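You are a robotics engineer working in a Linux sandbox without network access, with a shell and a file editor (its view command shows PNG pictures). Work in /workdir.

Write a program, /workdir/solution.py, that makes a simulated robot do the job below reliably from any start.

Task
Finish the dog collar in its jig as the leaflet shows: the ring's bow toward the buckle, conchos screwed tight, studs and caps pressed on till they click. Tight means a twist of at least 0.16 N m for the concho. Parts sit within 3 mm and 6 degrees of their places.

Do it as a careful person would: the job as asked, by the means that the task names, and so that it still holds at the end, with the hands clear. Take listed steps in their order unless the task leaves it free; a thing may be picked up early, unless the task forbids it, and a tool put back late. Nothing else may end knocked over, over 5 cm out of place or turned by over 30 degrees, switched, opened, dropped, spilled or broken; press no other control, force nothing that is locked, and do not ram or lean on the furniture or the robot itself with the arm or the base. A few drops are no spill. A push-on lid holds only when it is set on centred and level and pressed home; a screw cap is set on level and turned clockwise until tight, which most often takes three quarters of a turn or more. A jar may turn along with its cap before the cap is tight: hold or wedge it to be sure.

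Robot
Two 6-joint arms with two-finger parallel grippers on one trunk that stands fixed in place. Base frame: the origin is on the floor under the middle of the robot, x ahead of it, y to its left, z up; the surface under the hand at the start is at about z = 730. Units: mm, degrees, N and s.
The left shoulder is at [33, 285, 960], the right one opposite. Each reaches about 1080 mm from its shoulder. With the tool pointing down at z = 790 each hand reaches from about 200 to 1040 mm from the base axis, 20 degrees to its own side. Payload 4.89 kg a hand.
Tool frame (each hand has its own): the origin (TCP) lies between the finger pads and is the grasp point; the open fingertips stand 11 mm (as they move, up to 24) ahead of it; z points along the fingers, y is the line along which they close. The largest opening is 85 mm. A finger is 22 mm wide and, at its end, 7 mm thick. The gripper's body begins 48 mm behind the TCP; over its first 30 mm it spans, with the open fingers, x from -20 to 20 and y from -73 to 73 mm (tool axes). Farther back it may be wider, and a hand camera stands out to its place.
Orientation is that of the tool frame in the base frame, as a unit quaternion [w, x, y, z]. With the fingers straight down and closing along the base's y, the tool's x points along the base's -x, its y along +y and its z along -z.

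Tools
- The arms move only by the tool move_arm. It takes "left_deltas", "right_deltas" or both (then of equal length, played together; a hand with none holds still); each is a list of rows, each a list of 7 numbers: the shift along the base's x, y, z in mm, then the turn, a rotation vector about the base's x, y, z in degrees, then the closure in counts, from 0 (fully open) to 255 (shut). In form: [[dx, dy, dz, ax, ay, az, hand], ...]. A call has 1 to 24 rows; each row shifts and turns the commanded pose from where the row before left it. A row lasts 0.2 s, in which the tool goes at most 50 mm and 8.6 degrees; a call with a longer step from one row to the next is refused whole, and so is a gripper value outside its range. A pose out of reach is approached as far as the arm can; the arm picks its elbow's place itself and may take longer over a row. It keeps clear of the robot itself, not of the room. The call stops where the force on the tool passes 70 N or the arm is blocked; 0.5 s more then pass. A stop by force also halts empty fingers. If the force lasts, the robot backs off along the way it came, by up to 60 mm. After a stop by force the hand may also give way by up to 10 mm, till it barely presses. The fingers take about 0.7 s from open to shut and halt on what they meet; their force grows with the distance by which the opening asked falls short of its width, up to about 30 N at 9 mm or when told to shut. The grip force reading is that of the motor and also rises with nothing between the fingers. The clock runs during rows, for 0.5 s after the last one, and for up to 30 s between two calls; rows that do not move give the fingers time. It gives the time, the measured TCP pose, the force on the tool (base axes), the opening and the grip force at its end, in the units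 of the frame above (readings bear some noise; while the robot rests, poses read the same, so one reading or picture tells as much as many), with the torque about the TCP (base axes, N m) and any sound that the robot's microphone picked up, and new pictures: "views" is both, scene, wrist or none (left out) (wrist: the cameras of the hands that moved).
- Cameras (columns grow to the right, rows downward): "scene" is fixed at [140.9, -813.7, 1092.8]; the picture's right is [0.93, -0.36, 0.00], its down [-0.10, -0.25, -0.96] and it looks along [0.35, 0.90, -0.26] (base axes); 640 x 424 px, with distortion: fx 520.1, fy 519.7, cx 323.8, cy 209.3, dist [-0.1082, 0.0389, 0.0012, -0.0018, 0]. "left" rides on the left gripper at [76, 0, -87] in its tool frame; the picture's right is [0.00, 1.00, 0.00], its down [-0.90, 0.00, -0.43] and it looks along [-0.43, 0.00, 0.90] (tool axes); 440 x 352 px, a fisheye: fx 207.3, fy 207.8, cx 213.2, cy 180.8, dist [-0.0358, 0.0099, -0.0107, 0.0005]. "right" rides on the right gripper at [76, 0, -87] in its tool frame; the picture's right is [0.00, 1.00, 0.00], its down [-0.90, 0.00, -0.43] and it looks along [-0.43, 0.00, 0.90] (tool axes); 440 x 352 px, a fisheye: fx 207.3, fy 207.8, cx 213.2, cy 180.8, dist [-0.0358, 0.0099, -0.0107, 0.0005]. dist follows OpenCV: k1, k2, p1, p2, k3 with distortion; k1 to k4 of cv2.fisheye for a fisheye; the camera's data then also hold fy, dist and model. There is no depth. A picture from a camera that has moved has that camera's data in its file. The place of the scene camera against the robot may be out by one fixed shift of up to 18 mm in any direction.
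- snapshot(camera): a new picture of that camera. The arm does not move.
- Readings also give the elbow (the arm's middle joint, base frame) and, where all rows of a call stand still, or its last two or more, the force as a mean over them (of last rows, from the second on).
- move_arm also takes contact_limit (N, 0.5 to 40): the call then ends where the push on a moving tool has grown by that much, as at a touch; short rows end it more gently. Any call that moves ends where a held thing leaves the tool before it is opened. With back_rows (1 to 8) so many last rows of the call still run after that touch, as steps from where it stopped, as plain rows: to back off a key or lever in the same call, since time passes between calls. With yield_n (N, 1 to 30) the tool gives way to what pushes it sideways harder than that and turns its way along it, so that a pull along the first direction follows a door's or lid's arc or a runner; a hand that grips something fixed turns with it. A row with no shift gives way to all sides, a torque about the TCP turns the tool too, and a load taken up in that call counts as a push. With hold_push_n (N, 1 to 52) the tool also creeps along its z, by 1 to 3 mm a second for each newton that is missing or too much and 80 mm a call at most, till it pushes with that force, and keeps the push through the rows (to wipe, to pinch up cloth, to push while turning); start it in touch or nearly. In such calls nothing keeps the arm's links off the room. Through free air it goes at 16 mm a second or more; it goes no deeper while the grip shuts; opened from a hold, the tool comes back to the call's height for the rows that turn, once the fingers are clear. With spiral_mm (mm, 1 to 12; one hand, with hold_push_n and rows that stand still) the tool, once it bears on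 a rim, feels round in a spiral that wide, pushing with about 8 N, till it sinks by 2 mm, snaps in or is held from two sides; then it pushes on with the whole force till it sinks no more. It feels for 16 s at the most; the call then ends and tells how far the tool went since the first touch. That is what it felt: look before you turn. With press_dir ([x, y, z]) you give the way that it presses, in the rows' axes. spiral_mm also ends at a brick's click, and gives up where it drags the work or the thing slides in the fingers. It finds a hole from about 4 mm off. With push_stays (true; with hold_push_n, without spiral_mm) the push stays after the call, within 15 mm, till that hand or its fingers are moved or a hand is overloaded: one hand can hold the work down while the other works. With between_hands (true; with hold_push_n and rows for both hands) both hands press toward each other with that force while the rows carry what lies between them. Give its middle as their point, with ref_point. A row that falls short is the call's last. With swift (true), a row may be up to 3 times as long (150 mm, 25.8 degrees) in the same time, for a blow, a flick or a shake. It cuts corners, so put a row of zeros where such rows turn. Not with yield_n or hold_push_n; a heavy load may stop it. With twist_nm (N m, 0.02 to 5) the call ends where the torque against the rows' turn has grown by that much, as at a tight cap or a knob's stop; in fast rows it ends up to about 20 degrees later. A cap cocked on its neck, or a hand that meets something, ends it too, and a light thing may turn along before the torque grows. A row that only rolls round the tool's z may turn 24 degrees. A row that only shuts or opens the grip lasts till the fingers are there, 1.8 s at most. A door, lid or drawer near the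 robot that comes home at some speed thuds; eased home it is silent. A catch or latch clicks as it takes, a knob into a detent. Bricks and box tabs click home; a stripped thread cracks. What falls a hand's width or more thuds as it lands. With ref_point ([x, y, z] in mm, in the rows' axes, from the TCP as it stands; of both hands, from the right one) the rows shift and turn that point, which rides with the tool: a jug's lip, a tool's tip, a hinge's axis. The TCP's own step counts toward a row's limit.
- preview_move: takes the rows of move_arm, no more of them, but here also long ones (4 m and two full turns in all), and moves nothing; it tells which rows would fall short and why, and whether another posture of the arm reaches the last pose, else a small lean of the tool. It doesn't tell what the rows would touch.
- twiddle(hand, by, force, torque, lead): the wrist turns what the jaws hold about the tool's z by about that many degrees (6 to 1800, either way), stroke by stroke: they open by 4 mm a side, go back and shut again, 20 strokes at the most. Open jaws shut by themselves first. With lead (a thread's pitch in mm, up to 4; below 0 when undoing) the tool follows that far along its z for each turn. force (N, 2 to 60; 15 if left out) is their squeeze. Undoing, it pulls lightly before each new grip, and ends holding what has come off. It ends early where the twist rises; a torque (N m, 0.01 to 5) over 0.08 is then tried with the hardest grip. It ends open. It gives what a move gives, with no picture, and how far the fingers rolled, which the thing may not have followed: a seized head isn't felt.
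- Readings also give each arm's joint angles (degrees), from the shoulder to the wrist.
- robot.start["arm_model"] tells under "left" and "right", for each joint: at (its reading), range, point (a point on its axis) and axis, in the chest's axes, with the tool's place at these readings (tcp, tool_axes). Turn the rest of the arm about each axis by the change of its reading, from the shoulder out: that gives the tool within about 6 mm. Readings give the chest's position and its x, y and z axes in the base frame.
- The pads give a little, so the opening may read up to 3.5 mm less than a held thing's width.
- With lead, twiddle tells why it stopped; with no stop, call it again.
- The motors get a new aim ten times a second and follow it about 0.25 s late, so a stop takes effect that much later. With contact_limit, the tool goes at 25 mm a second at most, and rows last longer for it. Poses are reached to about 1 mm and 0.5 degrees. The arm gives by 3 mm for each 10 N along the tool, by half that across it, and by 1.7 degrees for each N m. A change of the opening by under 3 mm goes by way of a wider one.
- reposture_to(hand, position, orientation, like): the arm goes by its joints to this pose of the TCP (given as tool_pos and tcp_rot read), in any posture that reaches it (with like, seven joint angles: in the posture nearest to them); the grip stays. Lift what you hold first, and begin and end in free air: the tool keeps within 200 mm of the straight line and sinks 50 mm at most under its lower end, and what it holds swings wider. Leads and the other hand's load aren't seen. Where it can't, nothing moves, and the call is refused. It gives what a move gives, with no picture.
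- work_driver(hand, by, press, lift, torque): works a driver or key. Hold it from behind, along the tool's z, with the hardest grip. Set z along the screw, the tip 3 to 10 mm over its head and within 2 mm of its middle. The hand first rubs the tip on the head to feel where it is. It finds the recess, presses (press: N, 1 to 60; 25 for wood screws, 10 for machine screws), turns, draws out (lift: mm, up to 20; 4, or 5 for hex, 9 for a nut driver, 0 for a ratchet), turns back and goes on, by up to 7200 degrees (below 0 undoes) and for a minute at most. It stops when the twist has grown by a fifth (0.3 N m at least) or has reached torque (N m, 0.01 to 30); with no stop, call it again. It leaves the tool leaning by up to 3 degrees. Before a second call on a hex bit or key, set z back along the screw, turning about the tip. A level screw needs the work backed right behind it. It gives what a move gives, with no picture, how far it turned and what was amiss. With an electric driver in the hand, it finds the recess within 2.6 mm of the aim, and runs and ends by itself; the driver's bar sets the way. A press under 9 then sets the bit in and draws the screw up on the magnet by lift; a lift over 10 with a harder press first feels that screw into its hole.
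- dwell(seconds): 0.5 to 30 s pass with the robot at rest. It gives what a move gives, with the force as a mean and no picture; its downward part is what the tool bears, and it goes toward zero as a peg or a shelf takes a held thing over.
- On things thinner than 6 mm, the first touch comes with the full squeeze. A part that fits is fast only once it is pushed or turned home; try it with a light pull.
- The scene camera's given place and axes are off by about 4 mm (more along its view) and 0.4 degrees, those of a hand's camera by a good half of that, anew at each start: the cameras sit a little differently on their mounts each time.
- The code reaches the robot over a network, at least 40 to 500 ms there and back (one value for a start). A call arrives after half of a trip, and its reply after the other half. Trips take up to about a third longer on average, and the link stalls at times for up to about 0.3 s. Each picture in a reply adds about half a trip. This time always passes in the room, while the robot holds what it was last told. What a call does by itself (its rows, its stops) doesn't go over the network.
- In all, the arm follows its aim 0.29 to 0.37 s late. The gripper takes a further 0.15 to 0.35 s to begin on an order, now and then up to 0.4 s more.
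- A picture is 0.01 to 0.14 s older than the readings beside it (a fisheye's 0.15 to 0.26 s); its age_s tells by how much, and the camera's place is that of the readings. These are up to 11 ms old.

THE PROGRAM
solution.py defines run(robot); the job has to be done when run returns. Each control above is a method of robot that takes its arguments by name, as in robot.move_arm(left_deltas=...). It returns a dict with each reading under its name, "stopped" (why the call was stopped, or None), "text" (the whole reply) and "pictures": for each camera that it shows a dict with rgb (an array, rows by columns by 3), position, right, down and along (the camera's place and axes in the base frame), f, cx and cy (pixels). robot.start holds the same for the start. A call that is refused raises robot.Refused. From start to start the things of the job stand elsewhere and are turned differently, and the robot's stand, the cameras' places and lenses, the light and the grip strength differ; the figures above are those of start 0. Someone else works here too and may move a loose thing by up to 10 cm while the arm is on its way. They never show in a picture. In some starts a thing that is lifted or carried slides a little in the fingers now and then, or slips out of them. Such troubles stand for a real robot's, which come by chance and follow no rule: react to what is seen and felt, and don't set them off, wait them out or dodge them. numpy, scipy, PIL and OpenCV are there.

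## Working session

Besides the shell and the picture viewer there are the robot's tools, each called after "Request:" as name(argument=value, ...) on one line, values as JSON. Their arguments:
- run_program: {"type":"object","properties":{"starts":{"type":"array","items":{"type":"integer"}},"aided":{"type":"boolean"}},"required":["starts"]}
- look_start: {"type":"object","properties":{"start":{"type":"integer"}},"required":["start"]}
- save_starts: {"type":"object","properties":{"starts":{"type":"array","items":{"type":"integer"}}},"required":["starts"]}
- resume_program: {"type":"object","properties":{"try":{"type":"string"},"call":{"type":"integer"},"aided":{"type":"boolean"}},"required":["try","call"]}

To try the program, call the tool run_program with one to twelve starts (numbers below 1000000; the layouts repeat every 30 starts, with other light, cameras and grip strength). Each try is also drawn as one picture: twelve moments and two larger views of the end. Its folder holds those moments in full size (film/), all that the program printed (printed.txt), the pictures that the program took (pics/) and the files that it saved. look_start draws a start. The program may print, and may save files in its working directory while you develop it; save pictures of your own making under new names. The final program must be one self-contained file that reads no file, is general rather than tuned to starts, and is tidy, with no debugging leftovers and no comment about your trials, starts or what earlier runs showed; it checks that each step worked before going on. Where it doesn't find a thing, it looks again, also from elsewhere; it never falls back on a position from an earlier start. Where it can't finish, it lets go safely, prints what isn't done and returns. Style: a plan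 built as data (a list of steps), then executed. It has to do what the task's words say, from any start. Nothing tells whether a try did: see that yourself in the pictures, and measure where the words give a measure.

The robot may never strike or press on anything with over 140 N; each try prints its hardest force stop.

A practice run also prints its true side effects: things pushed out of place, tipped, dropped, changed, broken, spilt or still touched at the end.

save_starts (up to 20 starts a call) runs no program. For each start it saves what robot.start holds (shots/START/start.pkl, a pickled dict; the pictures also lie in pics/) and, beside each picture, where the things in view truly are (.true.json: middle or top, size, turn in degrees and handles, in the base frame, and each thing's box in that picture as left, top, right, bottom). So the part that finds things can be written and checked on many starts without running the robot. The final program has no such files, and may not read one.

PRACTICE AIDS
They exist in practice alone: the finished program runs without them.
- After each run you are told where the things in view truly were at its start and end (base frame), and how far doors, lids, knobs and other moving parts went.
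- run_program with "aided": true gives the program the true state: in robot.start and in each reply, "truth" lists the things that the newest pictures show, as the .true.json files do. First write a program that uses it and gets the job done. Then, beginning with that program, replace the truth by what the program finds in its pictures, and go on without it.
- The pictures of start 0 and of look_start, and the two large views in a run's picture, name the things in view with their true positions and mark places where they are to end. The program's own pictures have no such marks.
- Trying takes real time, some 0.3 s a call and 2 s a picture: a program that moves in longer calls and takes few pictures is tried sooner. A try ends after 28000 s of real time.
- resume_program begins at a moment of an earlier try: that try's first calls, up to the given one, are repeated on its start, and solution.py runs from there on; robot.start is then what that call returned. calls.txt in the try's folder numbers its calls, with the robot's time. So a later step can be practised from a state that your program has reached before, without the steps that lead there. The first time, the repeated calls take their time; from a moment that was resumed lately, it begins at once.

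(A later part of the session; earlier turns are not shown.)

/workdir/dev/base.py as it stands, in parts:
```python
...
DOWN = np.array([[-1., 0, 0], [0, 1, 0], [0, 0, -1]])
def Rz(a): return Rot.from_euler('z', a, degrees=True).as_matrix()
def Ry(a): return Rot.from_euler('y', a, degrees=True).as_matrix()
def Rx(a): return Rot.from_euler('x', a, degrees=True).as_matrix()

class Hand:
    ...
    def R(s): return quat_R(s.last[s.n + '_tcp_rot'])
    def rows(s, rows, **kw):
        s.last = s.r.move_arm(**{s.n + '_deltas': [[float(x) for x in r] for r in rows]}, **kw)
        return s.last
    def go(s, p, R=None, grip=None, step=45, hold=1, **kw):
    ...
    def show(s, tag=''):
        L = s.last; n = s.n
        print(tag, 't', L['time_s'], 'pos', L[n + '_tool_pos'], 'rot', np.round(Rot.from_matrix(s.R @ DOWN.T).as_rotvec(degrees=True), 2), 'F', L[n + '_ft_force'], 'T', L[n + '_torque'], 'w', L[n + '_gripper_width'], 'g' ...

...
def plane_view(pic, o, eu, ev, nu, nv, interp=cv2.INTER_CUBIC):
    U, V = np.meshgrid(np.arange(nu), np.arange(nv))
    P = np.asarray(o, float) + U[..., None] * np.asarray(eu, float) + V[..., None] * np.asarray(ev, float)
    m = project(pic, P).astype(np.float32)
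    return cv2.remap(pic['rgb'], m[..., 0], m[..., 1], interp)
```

Request:
run_program(starts=[0], aided=true)

```text
start 0: the program ran to its end; ended at 49 s after 40 calls; force stops 0; side effects: none; picture: runs/005_start0/film.png
truly, at the start (base frame, mm): dee ring middle [340.0, 281.0, 755.0], turned -90.0 degrees; ring keeper middle [270.0, 276.0, 757.0], turned -90.0 degrees; leather rosette middle [340.0, -4.0, 754.0], turned -90.0 degrees; leather rosette middle [340.0, -74.0, 754.0], turned -90.0 degrees; leather rosette middle [340.0, -144.0, 754.0], turned -90.0 degrees; rivet cap middle [340.0, 206.0, 757.0], turned -90.0 degrees; rivet cap middle [270.0, 206.0, 757.0], turned -90.0 degrees; cone stud middle [340.0, 136.0, 759.0], turned -90.0 degrees; cone stud middle [270.0, 136.0, 759.0], turned -90.0 degrees; cone stud middle [340.0, 66.0, 759.0], turned -90.0 degrees; cone stud middle [270.0, 66.0, 759.0], turned -90.0 degrees; concho middle [270.0, -4.0, 758.0], turned -90.0 degrees; concho middle [270.0, -74.0, 758.0], turned -90.0 degrees; concho middle [270.0, -144.0, 758.0], turned -90.0 degrees; turquoise stud middle [340.0, -214.0, 758.0], turned -90.0 degrees; turquoise stud middle [270.0, -214.0, 758.0], turned -90.0 degrees
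truly, at the end (base frame, mm): dee ring middle [340.0, 281.0, 755.0], turned -90.0 degrees; ring keeper middle [270.0, 276.0, 757.0], turned -90.0 degrees; leather rosette middle [340.0, -4.0, 754.0], turned -90.0 degrees; leather rosette middle [340.0, -74.0, 754.0], turned -90.0 degrees; leather rosette middle [340.0, -144.0, 754.0], turned -90.0 degrees; rivet cap middle [340.0, 206.0, 757.0], turned -90.0 degrees; rivet cap middle [270.0, 206.0, 757.0], turned -90.0 degrees; cone stud middle [340.0, 136.0, 759.0], turned -90.0 degrees; cone stud middle [270.0, 136.0, 759.0], turned -90.0 degrees; cone stud middle [340.0, 66.0, 759.0], turned -90.0 degrees; cone stud middle [270.0, 66.0, 759.0], turned -90.0 degrees; concho middle [270.0, -4.0, 758.0], turned -90.0 degrees; concho middle [270.0, -74.0, 758.0], turned -90.0 degrees; concho middle [270.0, -144.0, 758.0], turned -90.0 degrees; turquoise stud middle [340.0, -214.0, 758.0], turned -90.0 degrees; turquoise stud middle [270.0, -214.0, 758.0], turned -90.0 degrees
] 10.6 [0.0, 0.0, 1.0, 0.0]
(0, 0, -1) [ 1.  -1.3 -0.9] 11.5 [0.0, 0.0, 1.0, 0.0]
(0, 0, -1) [ 0.8 -1.3 -0.9] 12.4 [0.0, 0.0, 1.0, 0.0]
(0, 0, -3) [ 1.  -1.3 -1.1] 13.2 [0.0, 0.0, 1.0, 0.0]
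(0, 0, -5) [ 0.7 -1.2 -1.2] 14.1 [0.0, 0.0, 1.0, 0.0]
(0, 0, -10) [ 1.1 -1.2 -2.3] 14.9 [0.0, 0.0, 1.0, 0.0]
(0, 0, -20) [ 0.9 -1.8 -2.3] 15.8 [0.0, 0.0, 1.0, 0.0]
(0, 0, 20) [ 1.2 -1.1 -2.1] 16.7 [0.0, 0.0, 1.0, 0.0]
(2, 0, 0) [ 1.  -1.6 -2.2] 17.5 [0.0, 0.0, 1.0, 0.0]
(-2, 0, 0) [ 1.1 -1.1 -2. ] 18.5 [0.0, 0.0, 1.0, 0.0]
(5, 0, 0) [ 0.7 -1.6 -2.1] 19.4 [0.0, 0.0, 1.0, 0.0]
(-5, 0, 0) [ 0.4 -2.1 -2.2] 20.3 [0.0, 0.0, 1.0, 0.0]
(20, 0, 0) [-0. -1. -2.] 21.1 [-0.001, 0.0, 1.0, 0.0]
(-20, 0, 0) [ 0.8 -1.1 -1.6] 22.0 [0.001, 0.0, 1.0, 0.0]
(0, 0, 0) [ 0.9 -1.1 -1.5] 22.8 [0.0, 0.0, 1.0, 0.0]
side276 t 25.8 pos [440.2, 275.7, 898.8] rot [  0.   -45.03  -0.12] F [0.1, 0.1, -0.2] T [0.01, -0.01, -0.03] w 85.2 g 0.2 stop None
side206 t 26.7 pos [437.8, 272.3, 892.9] rot [  0.12 -45.03  -0.12] F [-0.2, 0.4, -0.8] T [0.03, 0.03, -0.02] w 85.2 g 0.1 stop None
side136 t 28.6 pos [400.1, 136.1, 789.8] rot [ -0.24 -44.77   0.12] F [-0.2, 0.1, -0.7] T [0.01, 0.0, 0.01] w 85.2 g 0.1 stop None
side-4 t 30.5 pos [397.7, -2.3, 794.8] rot [  0.24 -45.03   0.12] F [0.2, 0.2, -0.9] T [0.02, 0.03, -0.01] w 85.2 g 0.1 stop None
side-74 t 32.0 pos [401.5, -75.5, 792.2] rot [  0.24 -45.03   0.12] F [0.5, 0.6, -0.5] T [-0.04, -0.02, 0.01] w 85.2 g 0.1 stop None
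side-214 t 33.9 pos [398.9, -215.4, 790.3] rot [ -0.35 -45.28   0.  ] F [0.8, -0.5, 1.0] T [0.0, -0.01, 0.01] w 85.2 g 0.1 stop None
post-100 t 36.9 pos [489.3, -99.5, 794.3] rot [  0.47 -45.03   0.12] F [0.0, -0.1, 0.6] T [-0.02, -0.01, 0.0] w 85.2 g 0.1 stop None
post0 t 38.6 pos [489.7, 0.9, 797.9] rot [ -0.24 -44.92  -0.12] F [-0.8, -0.3, 0.1] T [-0.03, -0.01, -0.01] w 85.2 g 0.0 stop None
post100 t 40.4 pos [490.2, 98.7, 795.3] rot [ -0.24 -44.92  -0.12] F [0.4, -0.6, 0.0] T [0.0, 0.02, 0.01] w 85.2 g 0.0 stop None
post170 t 41.9 pos [488.9, 170.6, 793.5] rot [  0.35 -45.18   0.  ] F [-0.1, -0.9, -0.1] T [0.02, -0.01, 0.02] w 85.2 g 0.0 stop None
post215 t 43.2 pos [489.7, 213.4, 795.2] rot [ -0.12 -44.92   0.24] F [0.3, -0.4, 1.0] T [-0.01, -0.02, -0.01] w 85.2 g 0.1 stop None
concho t 47.0 pos [329.2, -4.5, 792.0] rot [ -0.12 -45.03  -0.24] F [1.1, -0.2, -0.6] T [0.02, 0.0, 0.02] w 85.2 g 0.1 stop None
keeper t 48.7 pos [329.5, 178.6, 792.4] rot [ -0.12 -44.77   0.24] F [-0.2, 0.0, -0.3] T [0.02, 0.04, 0.01] w 85.2 g 0.1 stop None
```

View /workdir/pics/a.png

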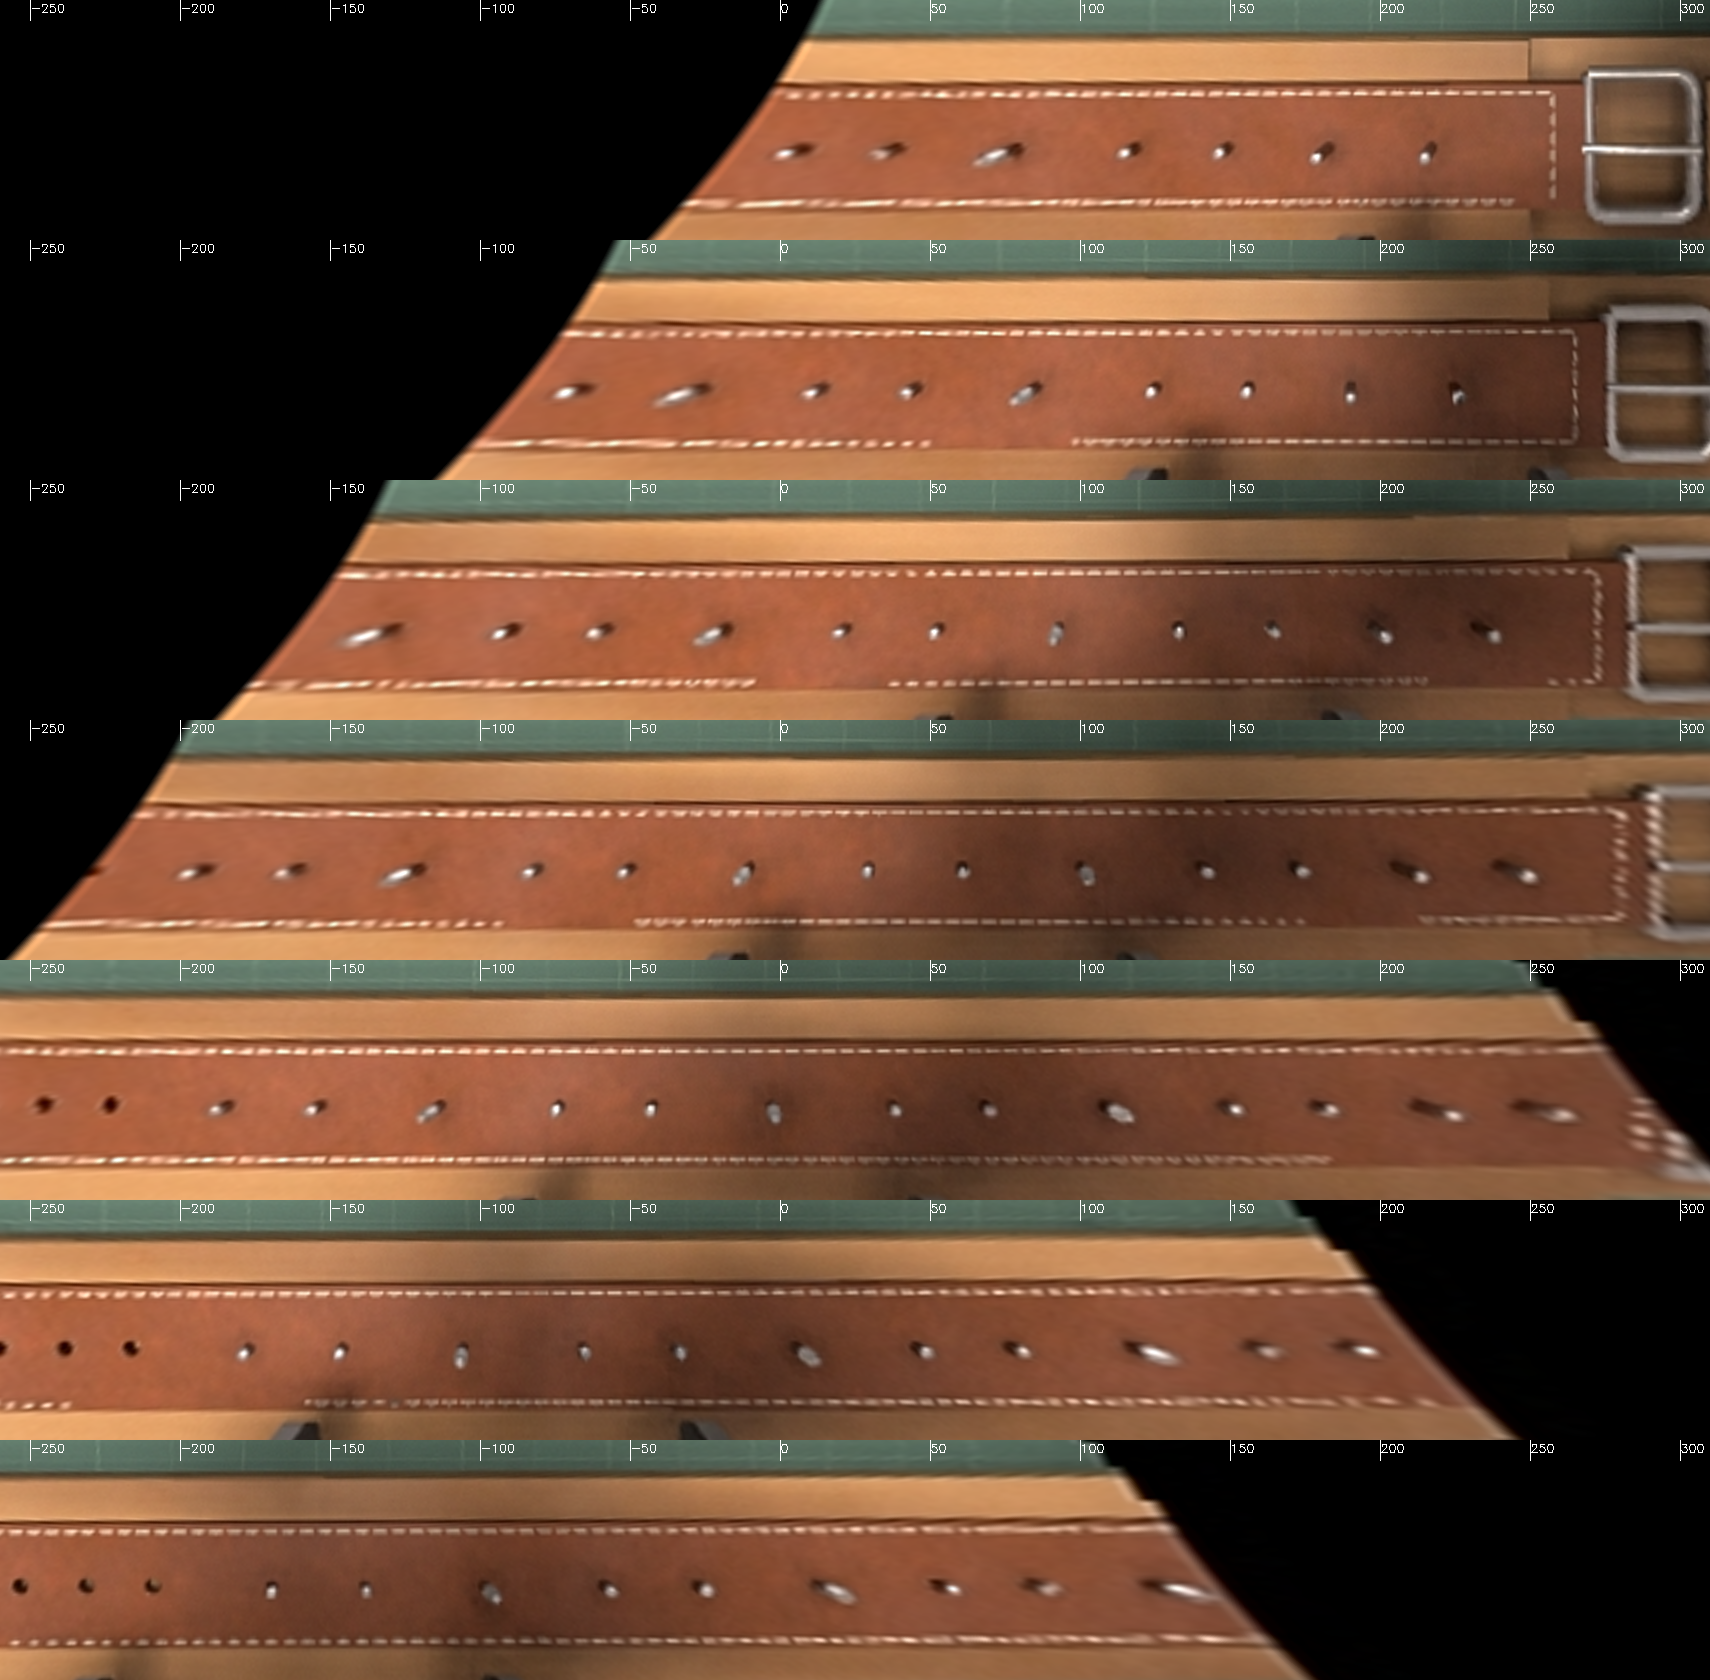

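```bash
cd /workdir/runs/005_start0; head -12 printed.txt; python3 -c "
import pickle,cv2,numpy as np
S=pickle.load(open('shots.pkl','rb'))
print(S[0][1]['text'][:400]); print([ (k,v) for k,v in S[0][1].items() if k not in ('pictures','truth','text')])
print(S[-1][1]['text'][-600:])
D={t:r['pictures']['left']['rgb'][::-1,::-1,::-1] for t,r in S}
up=lambda i,f=3.0:cv2.resize(i[130:330,80:380],None,fx=f,fy=f,interpolation=cv2.INTER_CUBIC)
cv2.imwrite('/workdir/pics/a.png',np.vstack([np.hstack([up(D['side136']),up(D['side-4'])]),np.hstack([up(D['side-214']),up(D['post0'])]),np.hstack([up(D['post215']),up(D['keeper'])])]))
"
```

```text
 t 1.7 pos [449.8, -448.6, 1015.0] rot [ 0.11 -0.11  0.  ] F [0.5, -0.2, -0.8] T [-0.02, 0.0, -0.02] w 85.2 g 0.1 stop None
 t 3.8 pos [399.3, 201.5, 902.3] rot [0. 0. 0.] F [-0.2, -0.4, 0.2] T [0.0, 0.0, 0.02] w 85.2 g 0.1 stop None
(0, 0, 0) [0. 0. 0.] 4.6 [0.0, 0.0, 1.0, 0.0]
(0, 0, 0) [0. 0. 0.] 5.5 [0.0, 0.0, 1.0, 0.0]
(0.3, 0, 0) [ 0.6 -0.3 -1.1] 6.3 [0.0, 0.0, 1.0, 0.0]
(0.3, 0, 0) [ 0.3 -0.3 -1. ] 7.2 [0.0, 0.0, 1.0, 0.0]
(0.3, 0, 0) [ 0.9 -0.6 -1.1] 8.0 [0.0, 0.0, 1.0, 0.0]
(0, 0.5, 0) [ 0.9 -1.  -1. ] 8.9 [0.0, 0.0, 1.0, 0.0]
(0, 0.5, 0) [ 1.2 -0.7 -1.1] 9.8 [0.0, 0.0, 1.0, 0.0]
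(0, -0.5, 0) [ 0.9 -1.2 -0.9] 10.6 [0.0, 0.0, 1.0, 0.0]
(0, 0, -1) [ 1.  -1.3 -0.9] 11.5 [0.0, 0.0, 1.0, 0.0]
(0, 0, -1) [ 0.8 -1.3 -0.9] 12.4 [0.0, 0.0, 1.0, 0.0]
time_s: 25.8
left_tool_pos: [440.2, 275.7, 898.8]
left_tcp_rot: [0.383, 0.001, 0.924, 0.0]
left_ft_force: [0.1, 0.1, -0.2]
left_torque: [0.01, -0.01, -0.03]
left_gripper_width: 85.2
left_grasp_force: 0.2
left_joint angles: [2.7, 7.7, 0.0, 159.3, 212.0, 91.9, 1.8]
left_elbow: [117.0, 408.5, 1379.4]
left hand out of reach, approached as far as the arm can: row 1 (row 1: the arm would meet the robot'
[('stopped', None), ('time_s', 25.8), ('left_tool_pos', [440.2, 275.7, 898.8]), ('left_tcp_rot', [0.383, 0.001, 0.924, 0.0]), ('left_ft_force', [0.1, 0.1, -0.2]), ('left_torque', [0.01, -0.01, -0.03]), ('left_gripper_width', 85.2), ('left_grasp_force', 0.2), ('left_joint angles', [2.7, 7.7, 0.0, 159.3, 212.0, 91.9, 1.8]), ('left_elbow', [117.0, 408.5, 1379.4]), ('left hand out of reach, approached as far as the arm can', "row 1 (row 1: the arm would meet the robot's body; short by 36.0 mm and 0.0 degrees)"), ('right_tool_pos', [449.6, -448.2, 1014.6]), ('right_tcp_rot', [0.0, 0.0, 1.0, 0.0]), ('right_ft_force', [-1.1, -0.5, -0.3]), ('right_torque', [0.03, -0.03, -0.02]), ('right_gripper_width', 85.2), ('right_grasp_force', 0.0), ('right_joint angles', [-24.2, -14.8, 0.0, 121.7, 106.9, 90.0, -24.2]), ('right_elbow', [-34.2, -370.1, 1367.8]), ("left joints allow a turn about the tool's z of", [170.0, -170.0]), ('chest position', [-0.1, -0.0, 960.1]), ('chest axes', [[1.0, 0.0, 0.0], [0.0, 1.0, 0.0], [0.0, 0.0, 1.0]])]
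t hand out of reach, approached as far as the arm can: row 5 (row 5: the arm would meet the robot's body; short by 17.0 mm and 0.0 degrees)
right_tool_pos: [449.8, -448.1, 1014.5]
right_tcp_rot: [0.0, 0.0, 1.0, 0.0]
right_ft_force: [0.1, 0.2, 0.0]
right_torque: [0.01, 0.03, -0.02]
right_gripper_width: 85.2
right_grasp_force: 0.0
right_joint angles: [-24.2, -14.8, 0.0, 121.7, 106.9, 90.0, -24.2]
right_elbow: [-34.2, -370.1, 1367.8]
left joints allow a turn about the tool's z of: [200.0, 0.0]
chest position: [0.1, 0.1, 960.1]
chest axes: [[1.0, 0.0, -0.0001], [0.0, 1.0, 0.0], [0.0001, 0.0, 1.0]]
```

View /workdir/pics/a.png

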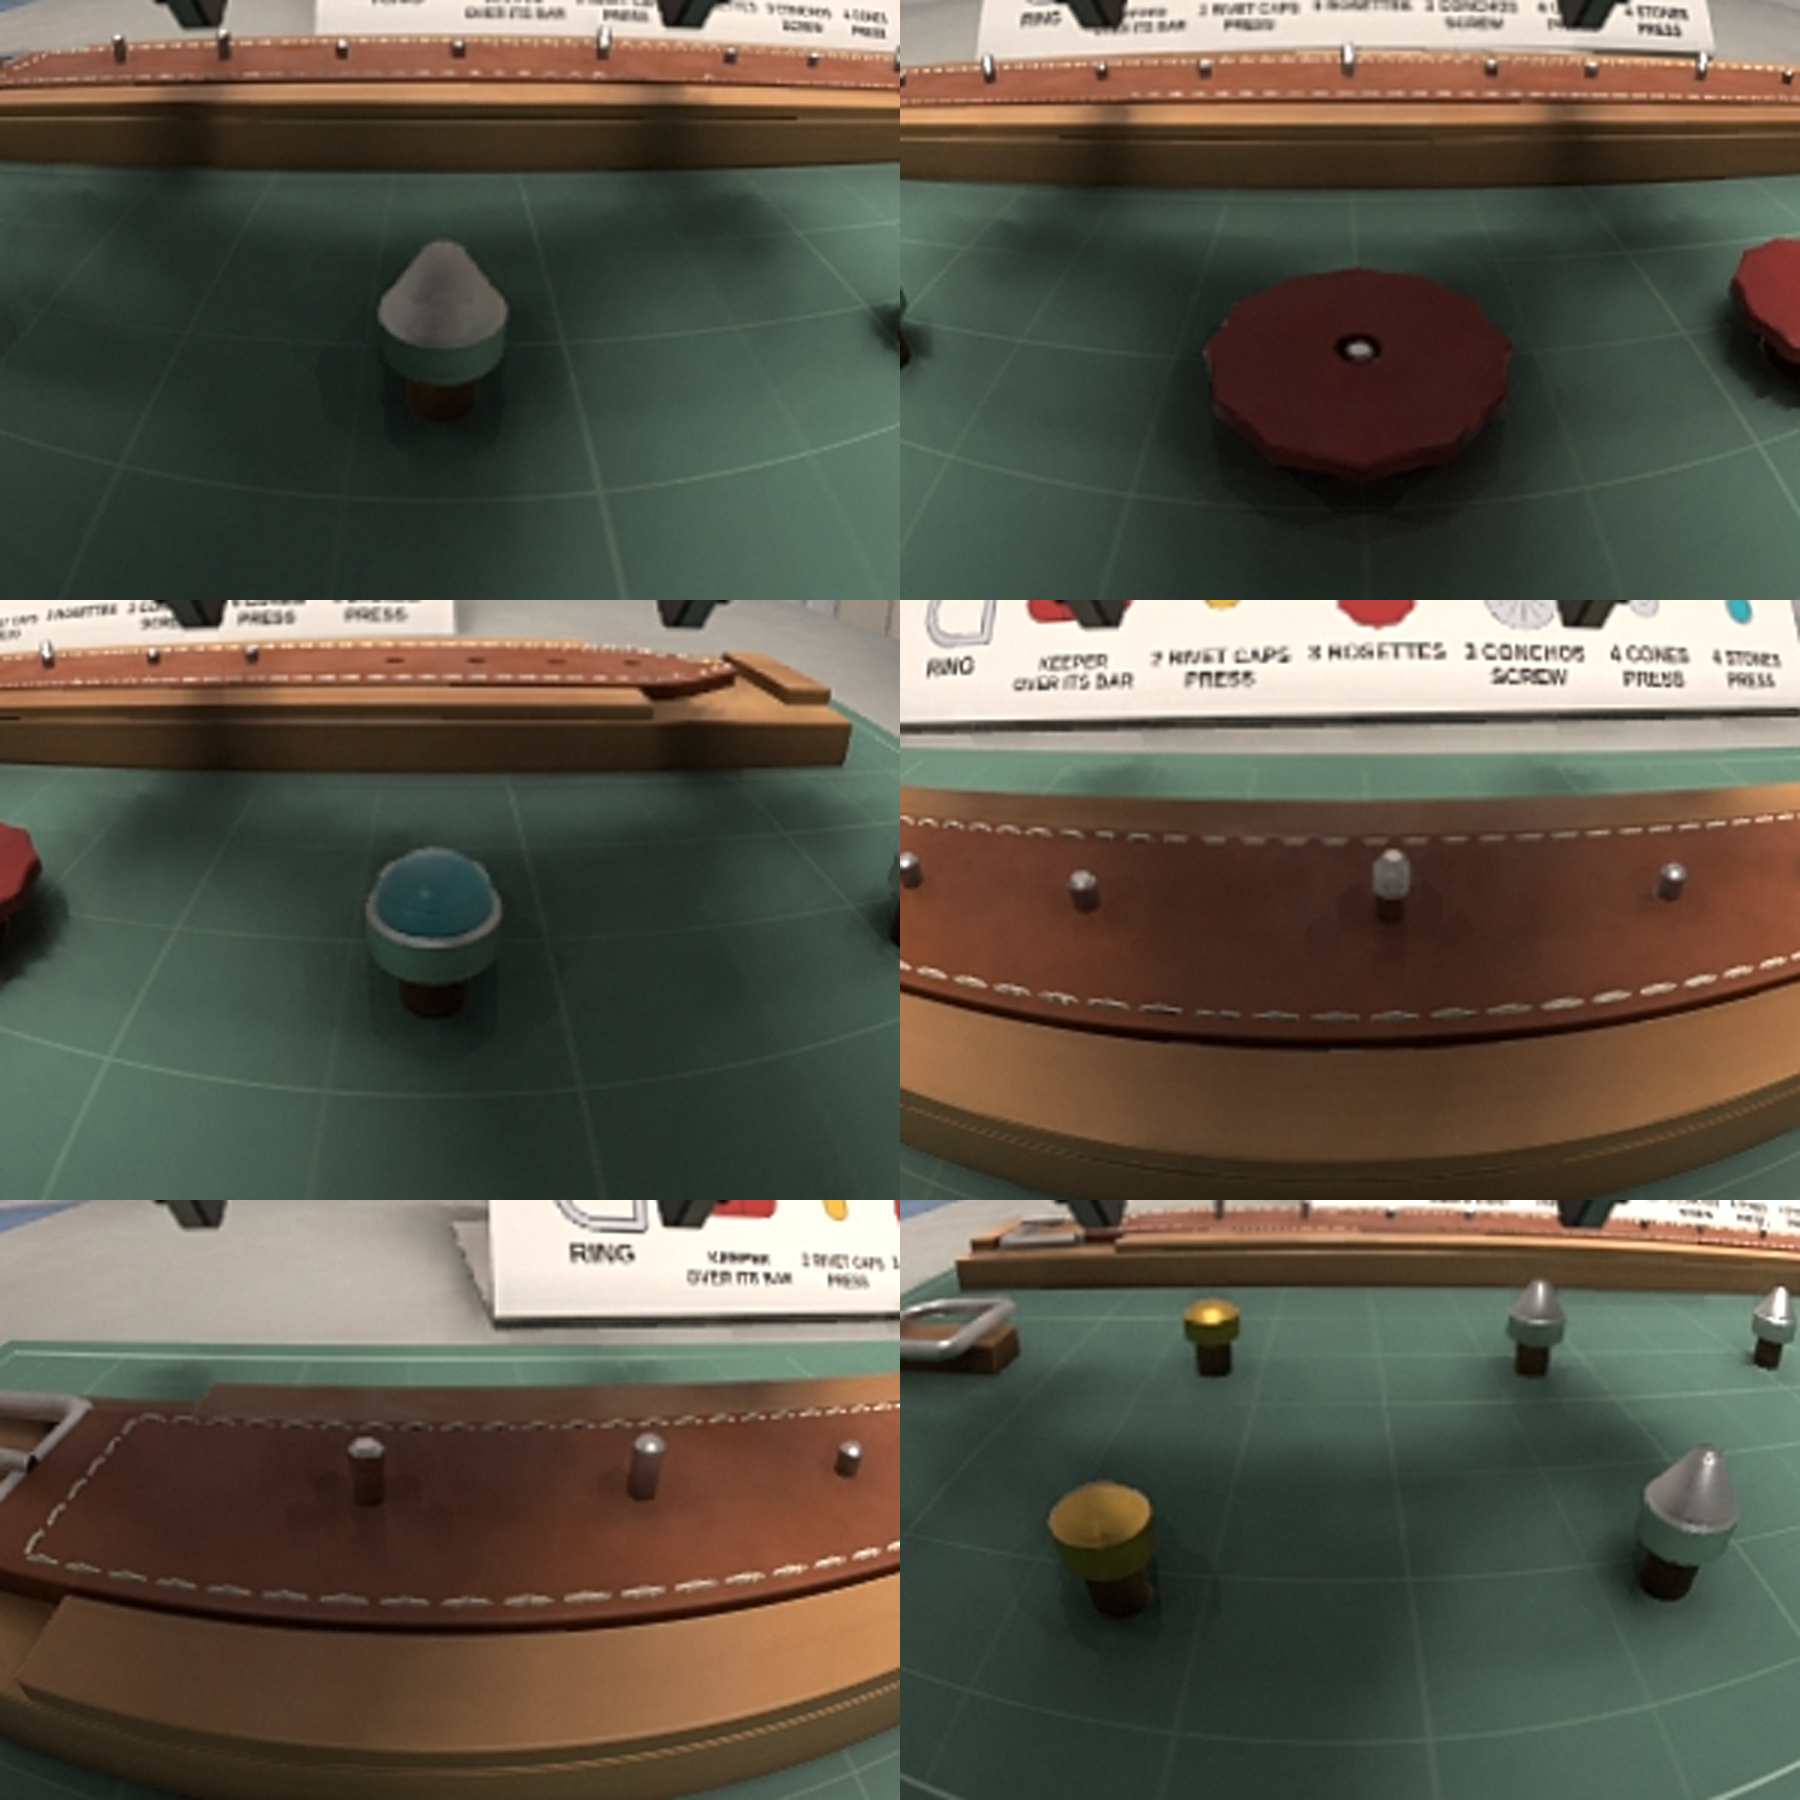

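```bash
cd /workdir; cat > dev/t2.py <<'EOF'
import sys; sys.path.insert(0,'/workdir/dev')
from base import *
S=dict(pickle.load(open('/workdir/runs/004_start0/shots.pkl','rb')))
def hp(im):
    g=im.astype(np.float32).mean(2)
    return g-cv2.GaussianBlur(g,(0,0),4)
def green(im):
    f=im.astype(np.float32)
    return cv2.erode(((f[...,1]>f[...,0]*1.08)&(f[...,1]>f[...,2]*1.03)).astype(np.uint8),np.ones((15,15)))
for a,b in [('parts-200','parts-100'),('parts100','parts200'),('parts200','parts280'),('parts100','jig120'),('parts-100','jig-90')]:
    best=[]
    for z in np.arange(738,752,0.5):
        A=plane_view(S[a]['pictures']['left'],[230,-320,z],[0,.5,0],[.5,0,0],1300,320)
        B=plane_view(S[b]['pictures']['left'],[230,-320,z],[0,.5,0],[.5,0,0],1300,320)
        m=(green(A)*green(B))>0
        x,y=hp(A)[m],hp(B)[m]
        best.append((np.corrcoef(x,y)[0,1],z))
    print(a,b,max(best))
z=746
ims=[plane_view(S[a]['pictures']['left'],[210,-340,z],[0,.4,0],[.4,0,0],1750,450)[:,:,::-1] for a in ['parts-200','parts100','parts280']]
cv2.imwrite('/workdir/pics/a.png',np.vstack(ims))
EOF
python3 dev/t2.py
```

```text
parts-200 parts-100 (np.float64(0.5394011946834705), np.float64(747.5))
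parts100 parts200 (np.float64(0.6713365876478592), np.float64(748.0))
parts200 parts280 (np.float64(0.44247509011643715), np.float64(748.0))
parts100 jig120 (np.float64(0.5724461907751082), np.float64(748.0))
parts-100 jig-90 (np.float64(0.4176864391062664), np.float64(748.0))
```

View /workdir/pics/a.png

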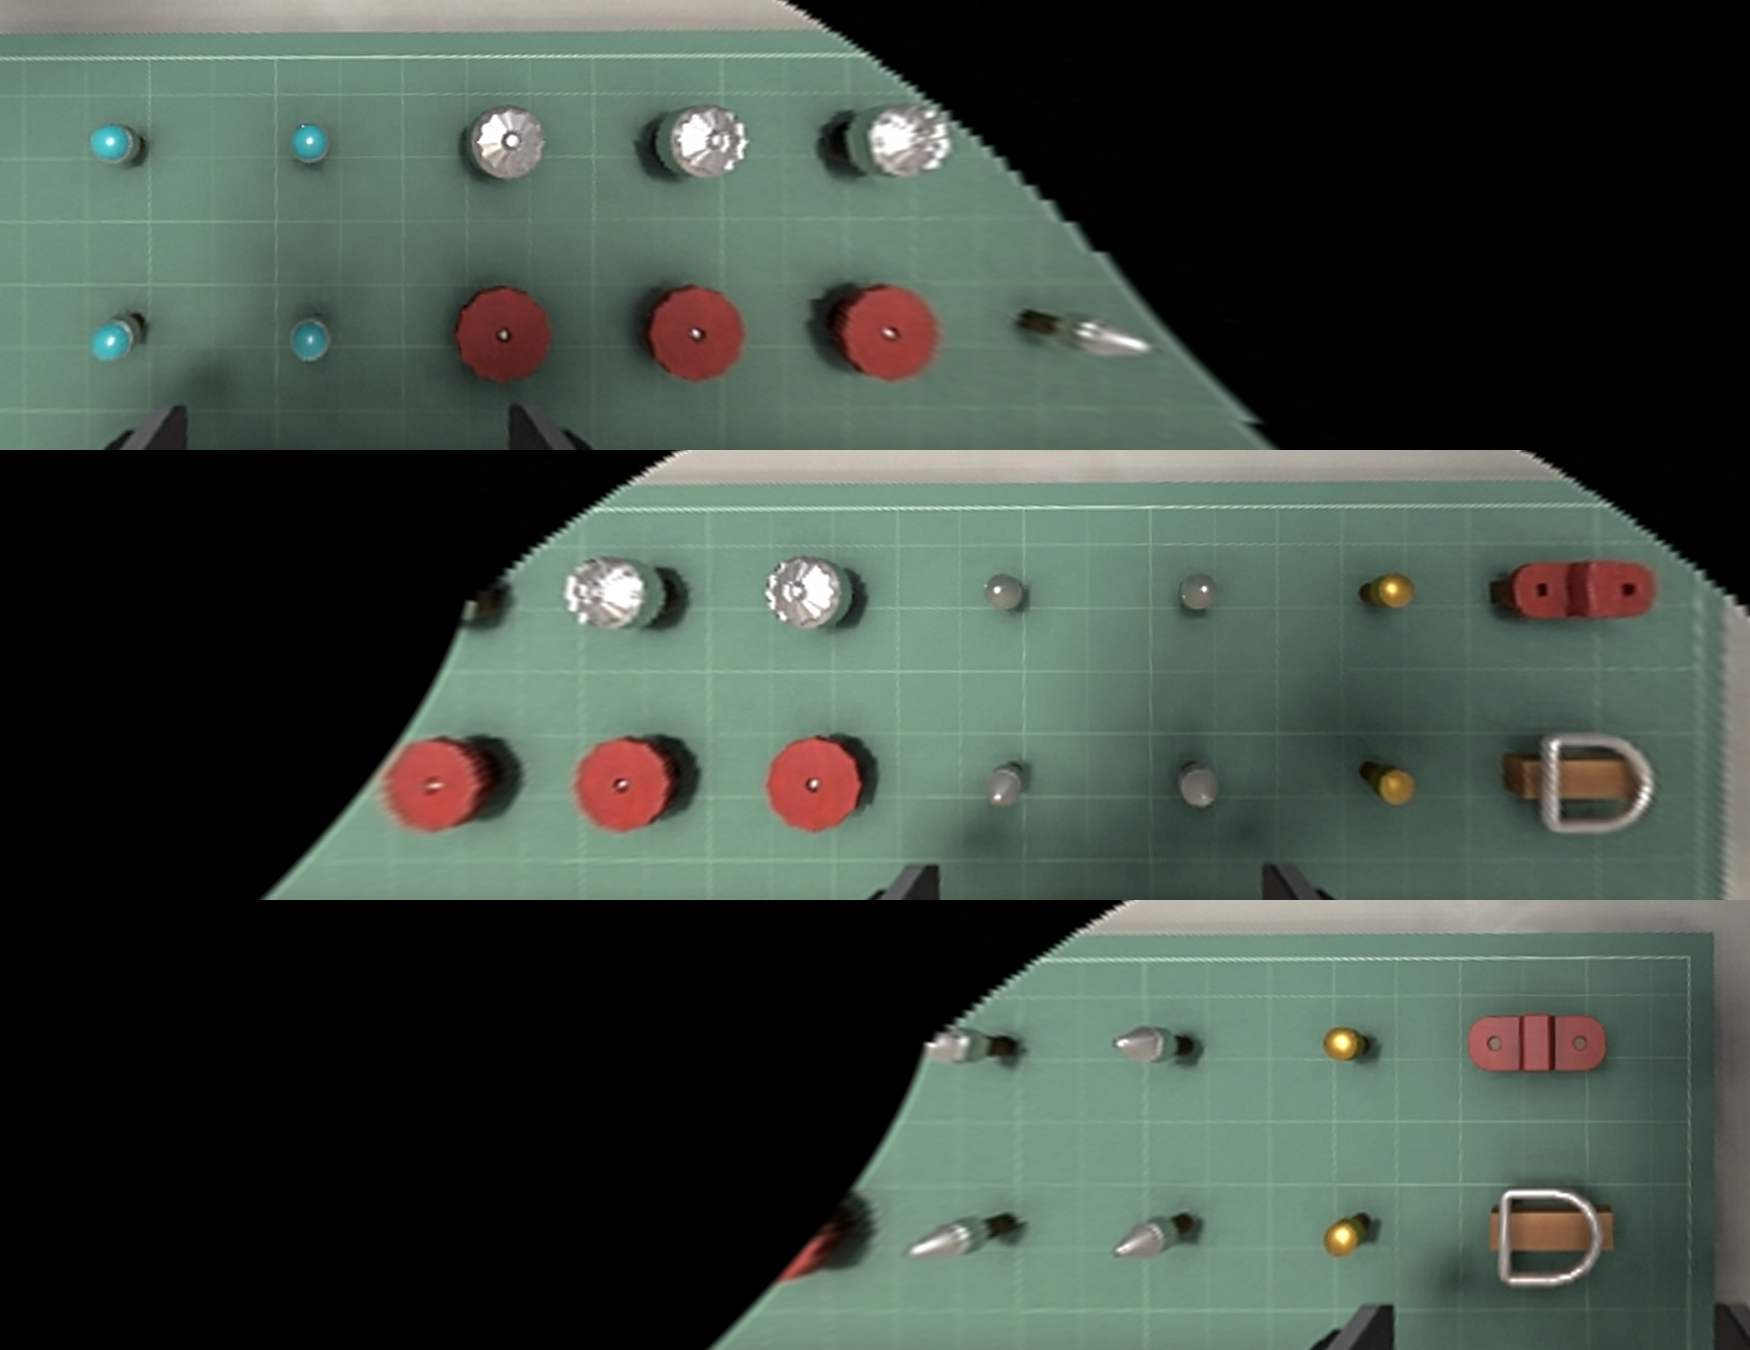

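```bash
cd /workdir; cat dev/base.py > solution.py; cat >> solution.py <<'EOF'

def run(robot):
    L = Hand(robot, 'left'); R = Hand(robot, 'right')
    shots = []
    def look(h, p, Rm, tag):
        h.go(p, Rm, hold=2, views='wrist')
        if np.linalg.norm(h.pos - p) > 6: h.show(tag)
        shots.append((tag, h.last))
    R.go([450, -450, 1015])
    L.go([400, 100, 900], DOWN)
    for yaw in (0, 45, 90, -45, -90):
        look(L, [380, 100, 820], Rz(yaw) @ DOWN, 'yaw%d' % yaw)
    for yaw in (-90, 0, 90):
        for ax, ay in ((25, 0), (-25, 0), (0, 25), (0, -20)):
            look(L, [400, 60, 830], Rz(yaw) @ Rx(ax) @ Ry(ay) @ DOWN, 'tilt%d_%d_%d' % (yaw, ax, ay))
    for y in (200, 130, 60, -10, -80, -150, -220):
        look(L, [440, y, 800], Rz(90) @ DOWN, 'A%d' % y)
    for y in (-220, -150, -80, -10, 60, 130, 200):
        look(L, [440, y, 800], Rz(-90) @ DOWN, 'B%d' % y)
    # touch the mat
    L.go([385, 100, 800], DOWN, grip=255, hold=4); L.show()
    L.go([385, 100, 780], DOWN, views='wrist'); L.show(); shots.append(('shut', L.last))
    L.rows([[0, 0, -1, 0, 0, 0, 255]] * 20, contact_limit=3); L.show('touch'); print(L.last['text'])
    for i in range(5):
        L.rows([[0, 0, -1, 0, 0, 0, 255]] + [[0] * 6 + [255]] * 3, views='wrist'); L.show('push'); print(L.last['left_mean force']); shots.append(('push%d' % i, L.last))
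    L.go([385, 100, 800], DOWN)
    for g in (230, 200, 170, 140, 110, 80, 40, 0):
        L.rows([[0] * 6 + [g]] * 3, views='wrist'); L.show('g%d' % g); shots.append(('g%d' % g, L.last))
    pickle.dump(shots, open('shots.pkl', 'wb'))
EOF
```

```text
(no output)
```

Request:
run_program(starts=[0])

```text
start 0: the program ran to its end; ended at 96 s after 50 calls; force stops 0; side effects: none; picture: runs/006_start0/film.png
truly, at the start (base frame, mm): dee ring middle [340.0, 281.0, 755.0], turned -90.0 degrees; ring keeper middle [270.0, 276.0, 757.0], turned -90.0 degrees; leather rosette middle [340.0, -4.0, 754.0], turned -90.0 degrees; leather rosette middle [340.0, -74.0, 754.0], turned -90.0 degrees; leather rosette middle [340.0, -144.0, 754.0], turned -90.0 degrees; rivet cap middle [340.0, 206.0, 757.0], turned -90.0 degrees; rivet cap middle [270.0, 206.0, 757.0], turned -90.0 degrees; cone stud middle [340.0, 136.0, 759.0], turned -90.0 degrees; cone stud middle [270.0, 136.0, 759.0], turned -90.0 degrees; cone stud middle [340.0, 66.0, 759.0], turned -90.0 degrees; cone stud middle [270.0, 66.0, 759.0], turned -90.0 degrees; concho middle [270.0, -4.0, 758.0], turned -90.0 degrees; concho middle [270.0, -74.0, 758.0], turned -90.0 degrees; concho middle [270.0, -144.0, 758.0], turned -90.0 degrees; turquoise stud middle [340.0, -214.0, 758.0], turned -90.0 degrees; turquoise stud middle [270.0, -214.0, 758.0], turned -90.0 degrees
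truly, at the end (base frame, mm): dee ring middle [340.0, 281.0, 755.0], turned -90.0 degrees; ring keeper middle [270.0, 276.0, 757.0], turned -90.0 degrees; leather rosette middle [340.0, -4.0, 754.0], turned -90.0 degrees; leather rosette middle [340.0, -74.0, 754.0], turned -90.0 degrees; leather rosette middle [340.0, -144.0, 754.0], turned -90.0 degrees; rivet cap middle [340.0, 206.0, 757.0], turned -90.0 degrees; rivet cap middle [270.0, 206.0, 757.0], turned -90.0 degrees; cone stud middle [340.0, 136.0, 759.0], turned -90.0 degrees; cone stud middle [270.0, 136.0, 759.0], turned -90.0 degrees; cone stud middle [340.0, 66.0, 759.0], turned -90.0 degrees; cone stud middle [270.0, 66.0, 759.0], turned -90.0 degrees; concho middle [270.0, -4.0, 758.0], turned -90.0 degrees; concho middle [270.0, -74.0, 758.0], turned -90.0 degrees; concho middle [270.0, -144.0, 758.0], turned -90.0 degrees; turquoise stud middle [340.0, -214.0, 758.0], turned -90.0 degrees; turquoise stud middle [270.0, -214.0, 758.0], turned -90.0 degrees
ft_torque: [0.02, -0.04, 0.01]
left_gripper_width: 0.0
left_grasp_force: 24.0
left_joint angles: [27.3, 20.9, 0.0, 130.9, 151.7, 89.7, 27.4]
left_elbow: [190.2, 345.5, 1357.5]
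right_tool_pos: [449.4, -448.3, 1014.7]
right_tcp_rot: [0.0, 0.0, 1.0, 0.0]
right_ft_force: [0.2, 0.0, -0.6]
right_torque: [-0.02, 0.02, -0.01]
right_gripper_width: 85.2
right_grasp_force: 0.0
right_joint angles: [-24.2, -14.7, 0.0, 121.7, 106.9, 90.0, -24.2]
right_elbow: [-34.2, -370.1, 1367.8]
left joints allow a turn about the tool's z of: [200.0, -140.0]
chest position: [-0.1, -0.0, 960.1]
chest axes: [[1.0, 0.0, 0.0], [0.0, 1.0, 0.0], [0.0, 0.0, 1.0]]
stopped in row 13 (left hand): the force on the tool changed by as much as was asked; the commanded pose now lies on the row's line, as far along as the tool got
push t 75.2 pos [385.3, 99.5, 768.8] rot [-0.23  0.23  0.  ] F [-0.1, -0.2, 2.7] T [0.01, 0.0, -0.01] w 0.0 g 20.1 stop None
[-0.83, 0.4, 3.01]
push t 76.7 pos [385.2, 99.5, 768.7] rot [-0.34  0.11  0.  ] F [1.0, -0.5, 5.7] T [0.02, -0.13, -0.02] w 0.0 g 20.1 stop None
[0.93, 0.04, 4.59]
push t 78.2 pos [385.2, 99.5, 768.7] rot [-0.34  0.11  0.  ] F [0.1, 1.1, 7.6] T [0.0, -0.05, -0.06] w 0.0 g 19.9 stop None
[0.42, 0.49, 7.74]
push t 79.8 pos [385.2, 99.5, 768.7] rot [-0.34  0.11  0.  ] F [0.0, 1.2, 10.0] T [0.03, -0.07, 0.02] w 0.0 g 19.8 stop None
[-0.31, 0.56, 10.63]
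push t 81.3 pos [385.2, 99.5, 768.7] rot [-0.34  0.    0.  ] F [-1.0, 0.9, 13.3] T [0.02, -0.02, 0.0] w 0.0 g 20.5 stop None
[-0.73, 1.25, 13.06]
g230 t 84.1 pos [383.6, 101.7, 794.2] rot [0.46 0.34 0.  ] F [-0.2, 0.0, 0.2] T [-0.01, 0.01, -0.02] w 8.1 g 0.1 stop None
g200 t 85.8 pos [383.5, 101.7, 794.2] rot [0.46 0.34 0.  ] F [0.1, 0.1, -0.8] T [0.02, 0.02, -0.02] w 18.0 g 0.1 stop None
g170 t 87.5 pos [383.5, 101.7, 794.2] rot [0.46 0.34 0.  ] F [0.4, 0.2, -0.5] T [0.01, 0.03, -0.03] w 28.0 g 0.1 stop None
g140 t 89.2 pos [383.5, 101.7, 794.2] rot [0.46 0.34 0.  ] F [0.3, -0.7, 0.0] T [-0.02, 0.0, 0.03] w 38.6 g 0.0 stop None
g110 t 90.9 pos [383.6, 101.7, 794.2] rot [0.46 0.34 0.  ] F [0.3, -0.2, 0.3] T [0.0, -0.01, -0.01] w 48.8 g 0.1 stop None
g80 t 92.6 pos [383.5, 101.7, 794.2] rot [0.46 0.34 0.  ] F [0.0, 0.0, 0.3] T [-0.01, -0.01, -0.02] w 58.7 g 0.2 stop None
g40 t 94.3 pos [383.5, 101.7, 794.2] rot [0.46 0.34 0.  ] F [0.0, 0.0, 0.0] T [0.0, -0.01, 0.0] w 72.0 g 0.1 stop None
g0 t 96.0 pos [383.5, 101.7, 794.2] rot [0.46 0.34 0.  ] F [0.0, -0.3, -0.4] T [0.0, 0.02, -0.02] w 84.7 g 0.0 stop None
```

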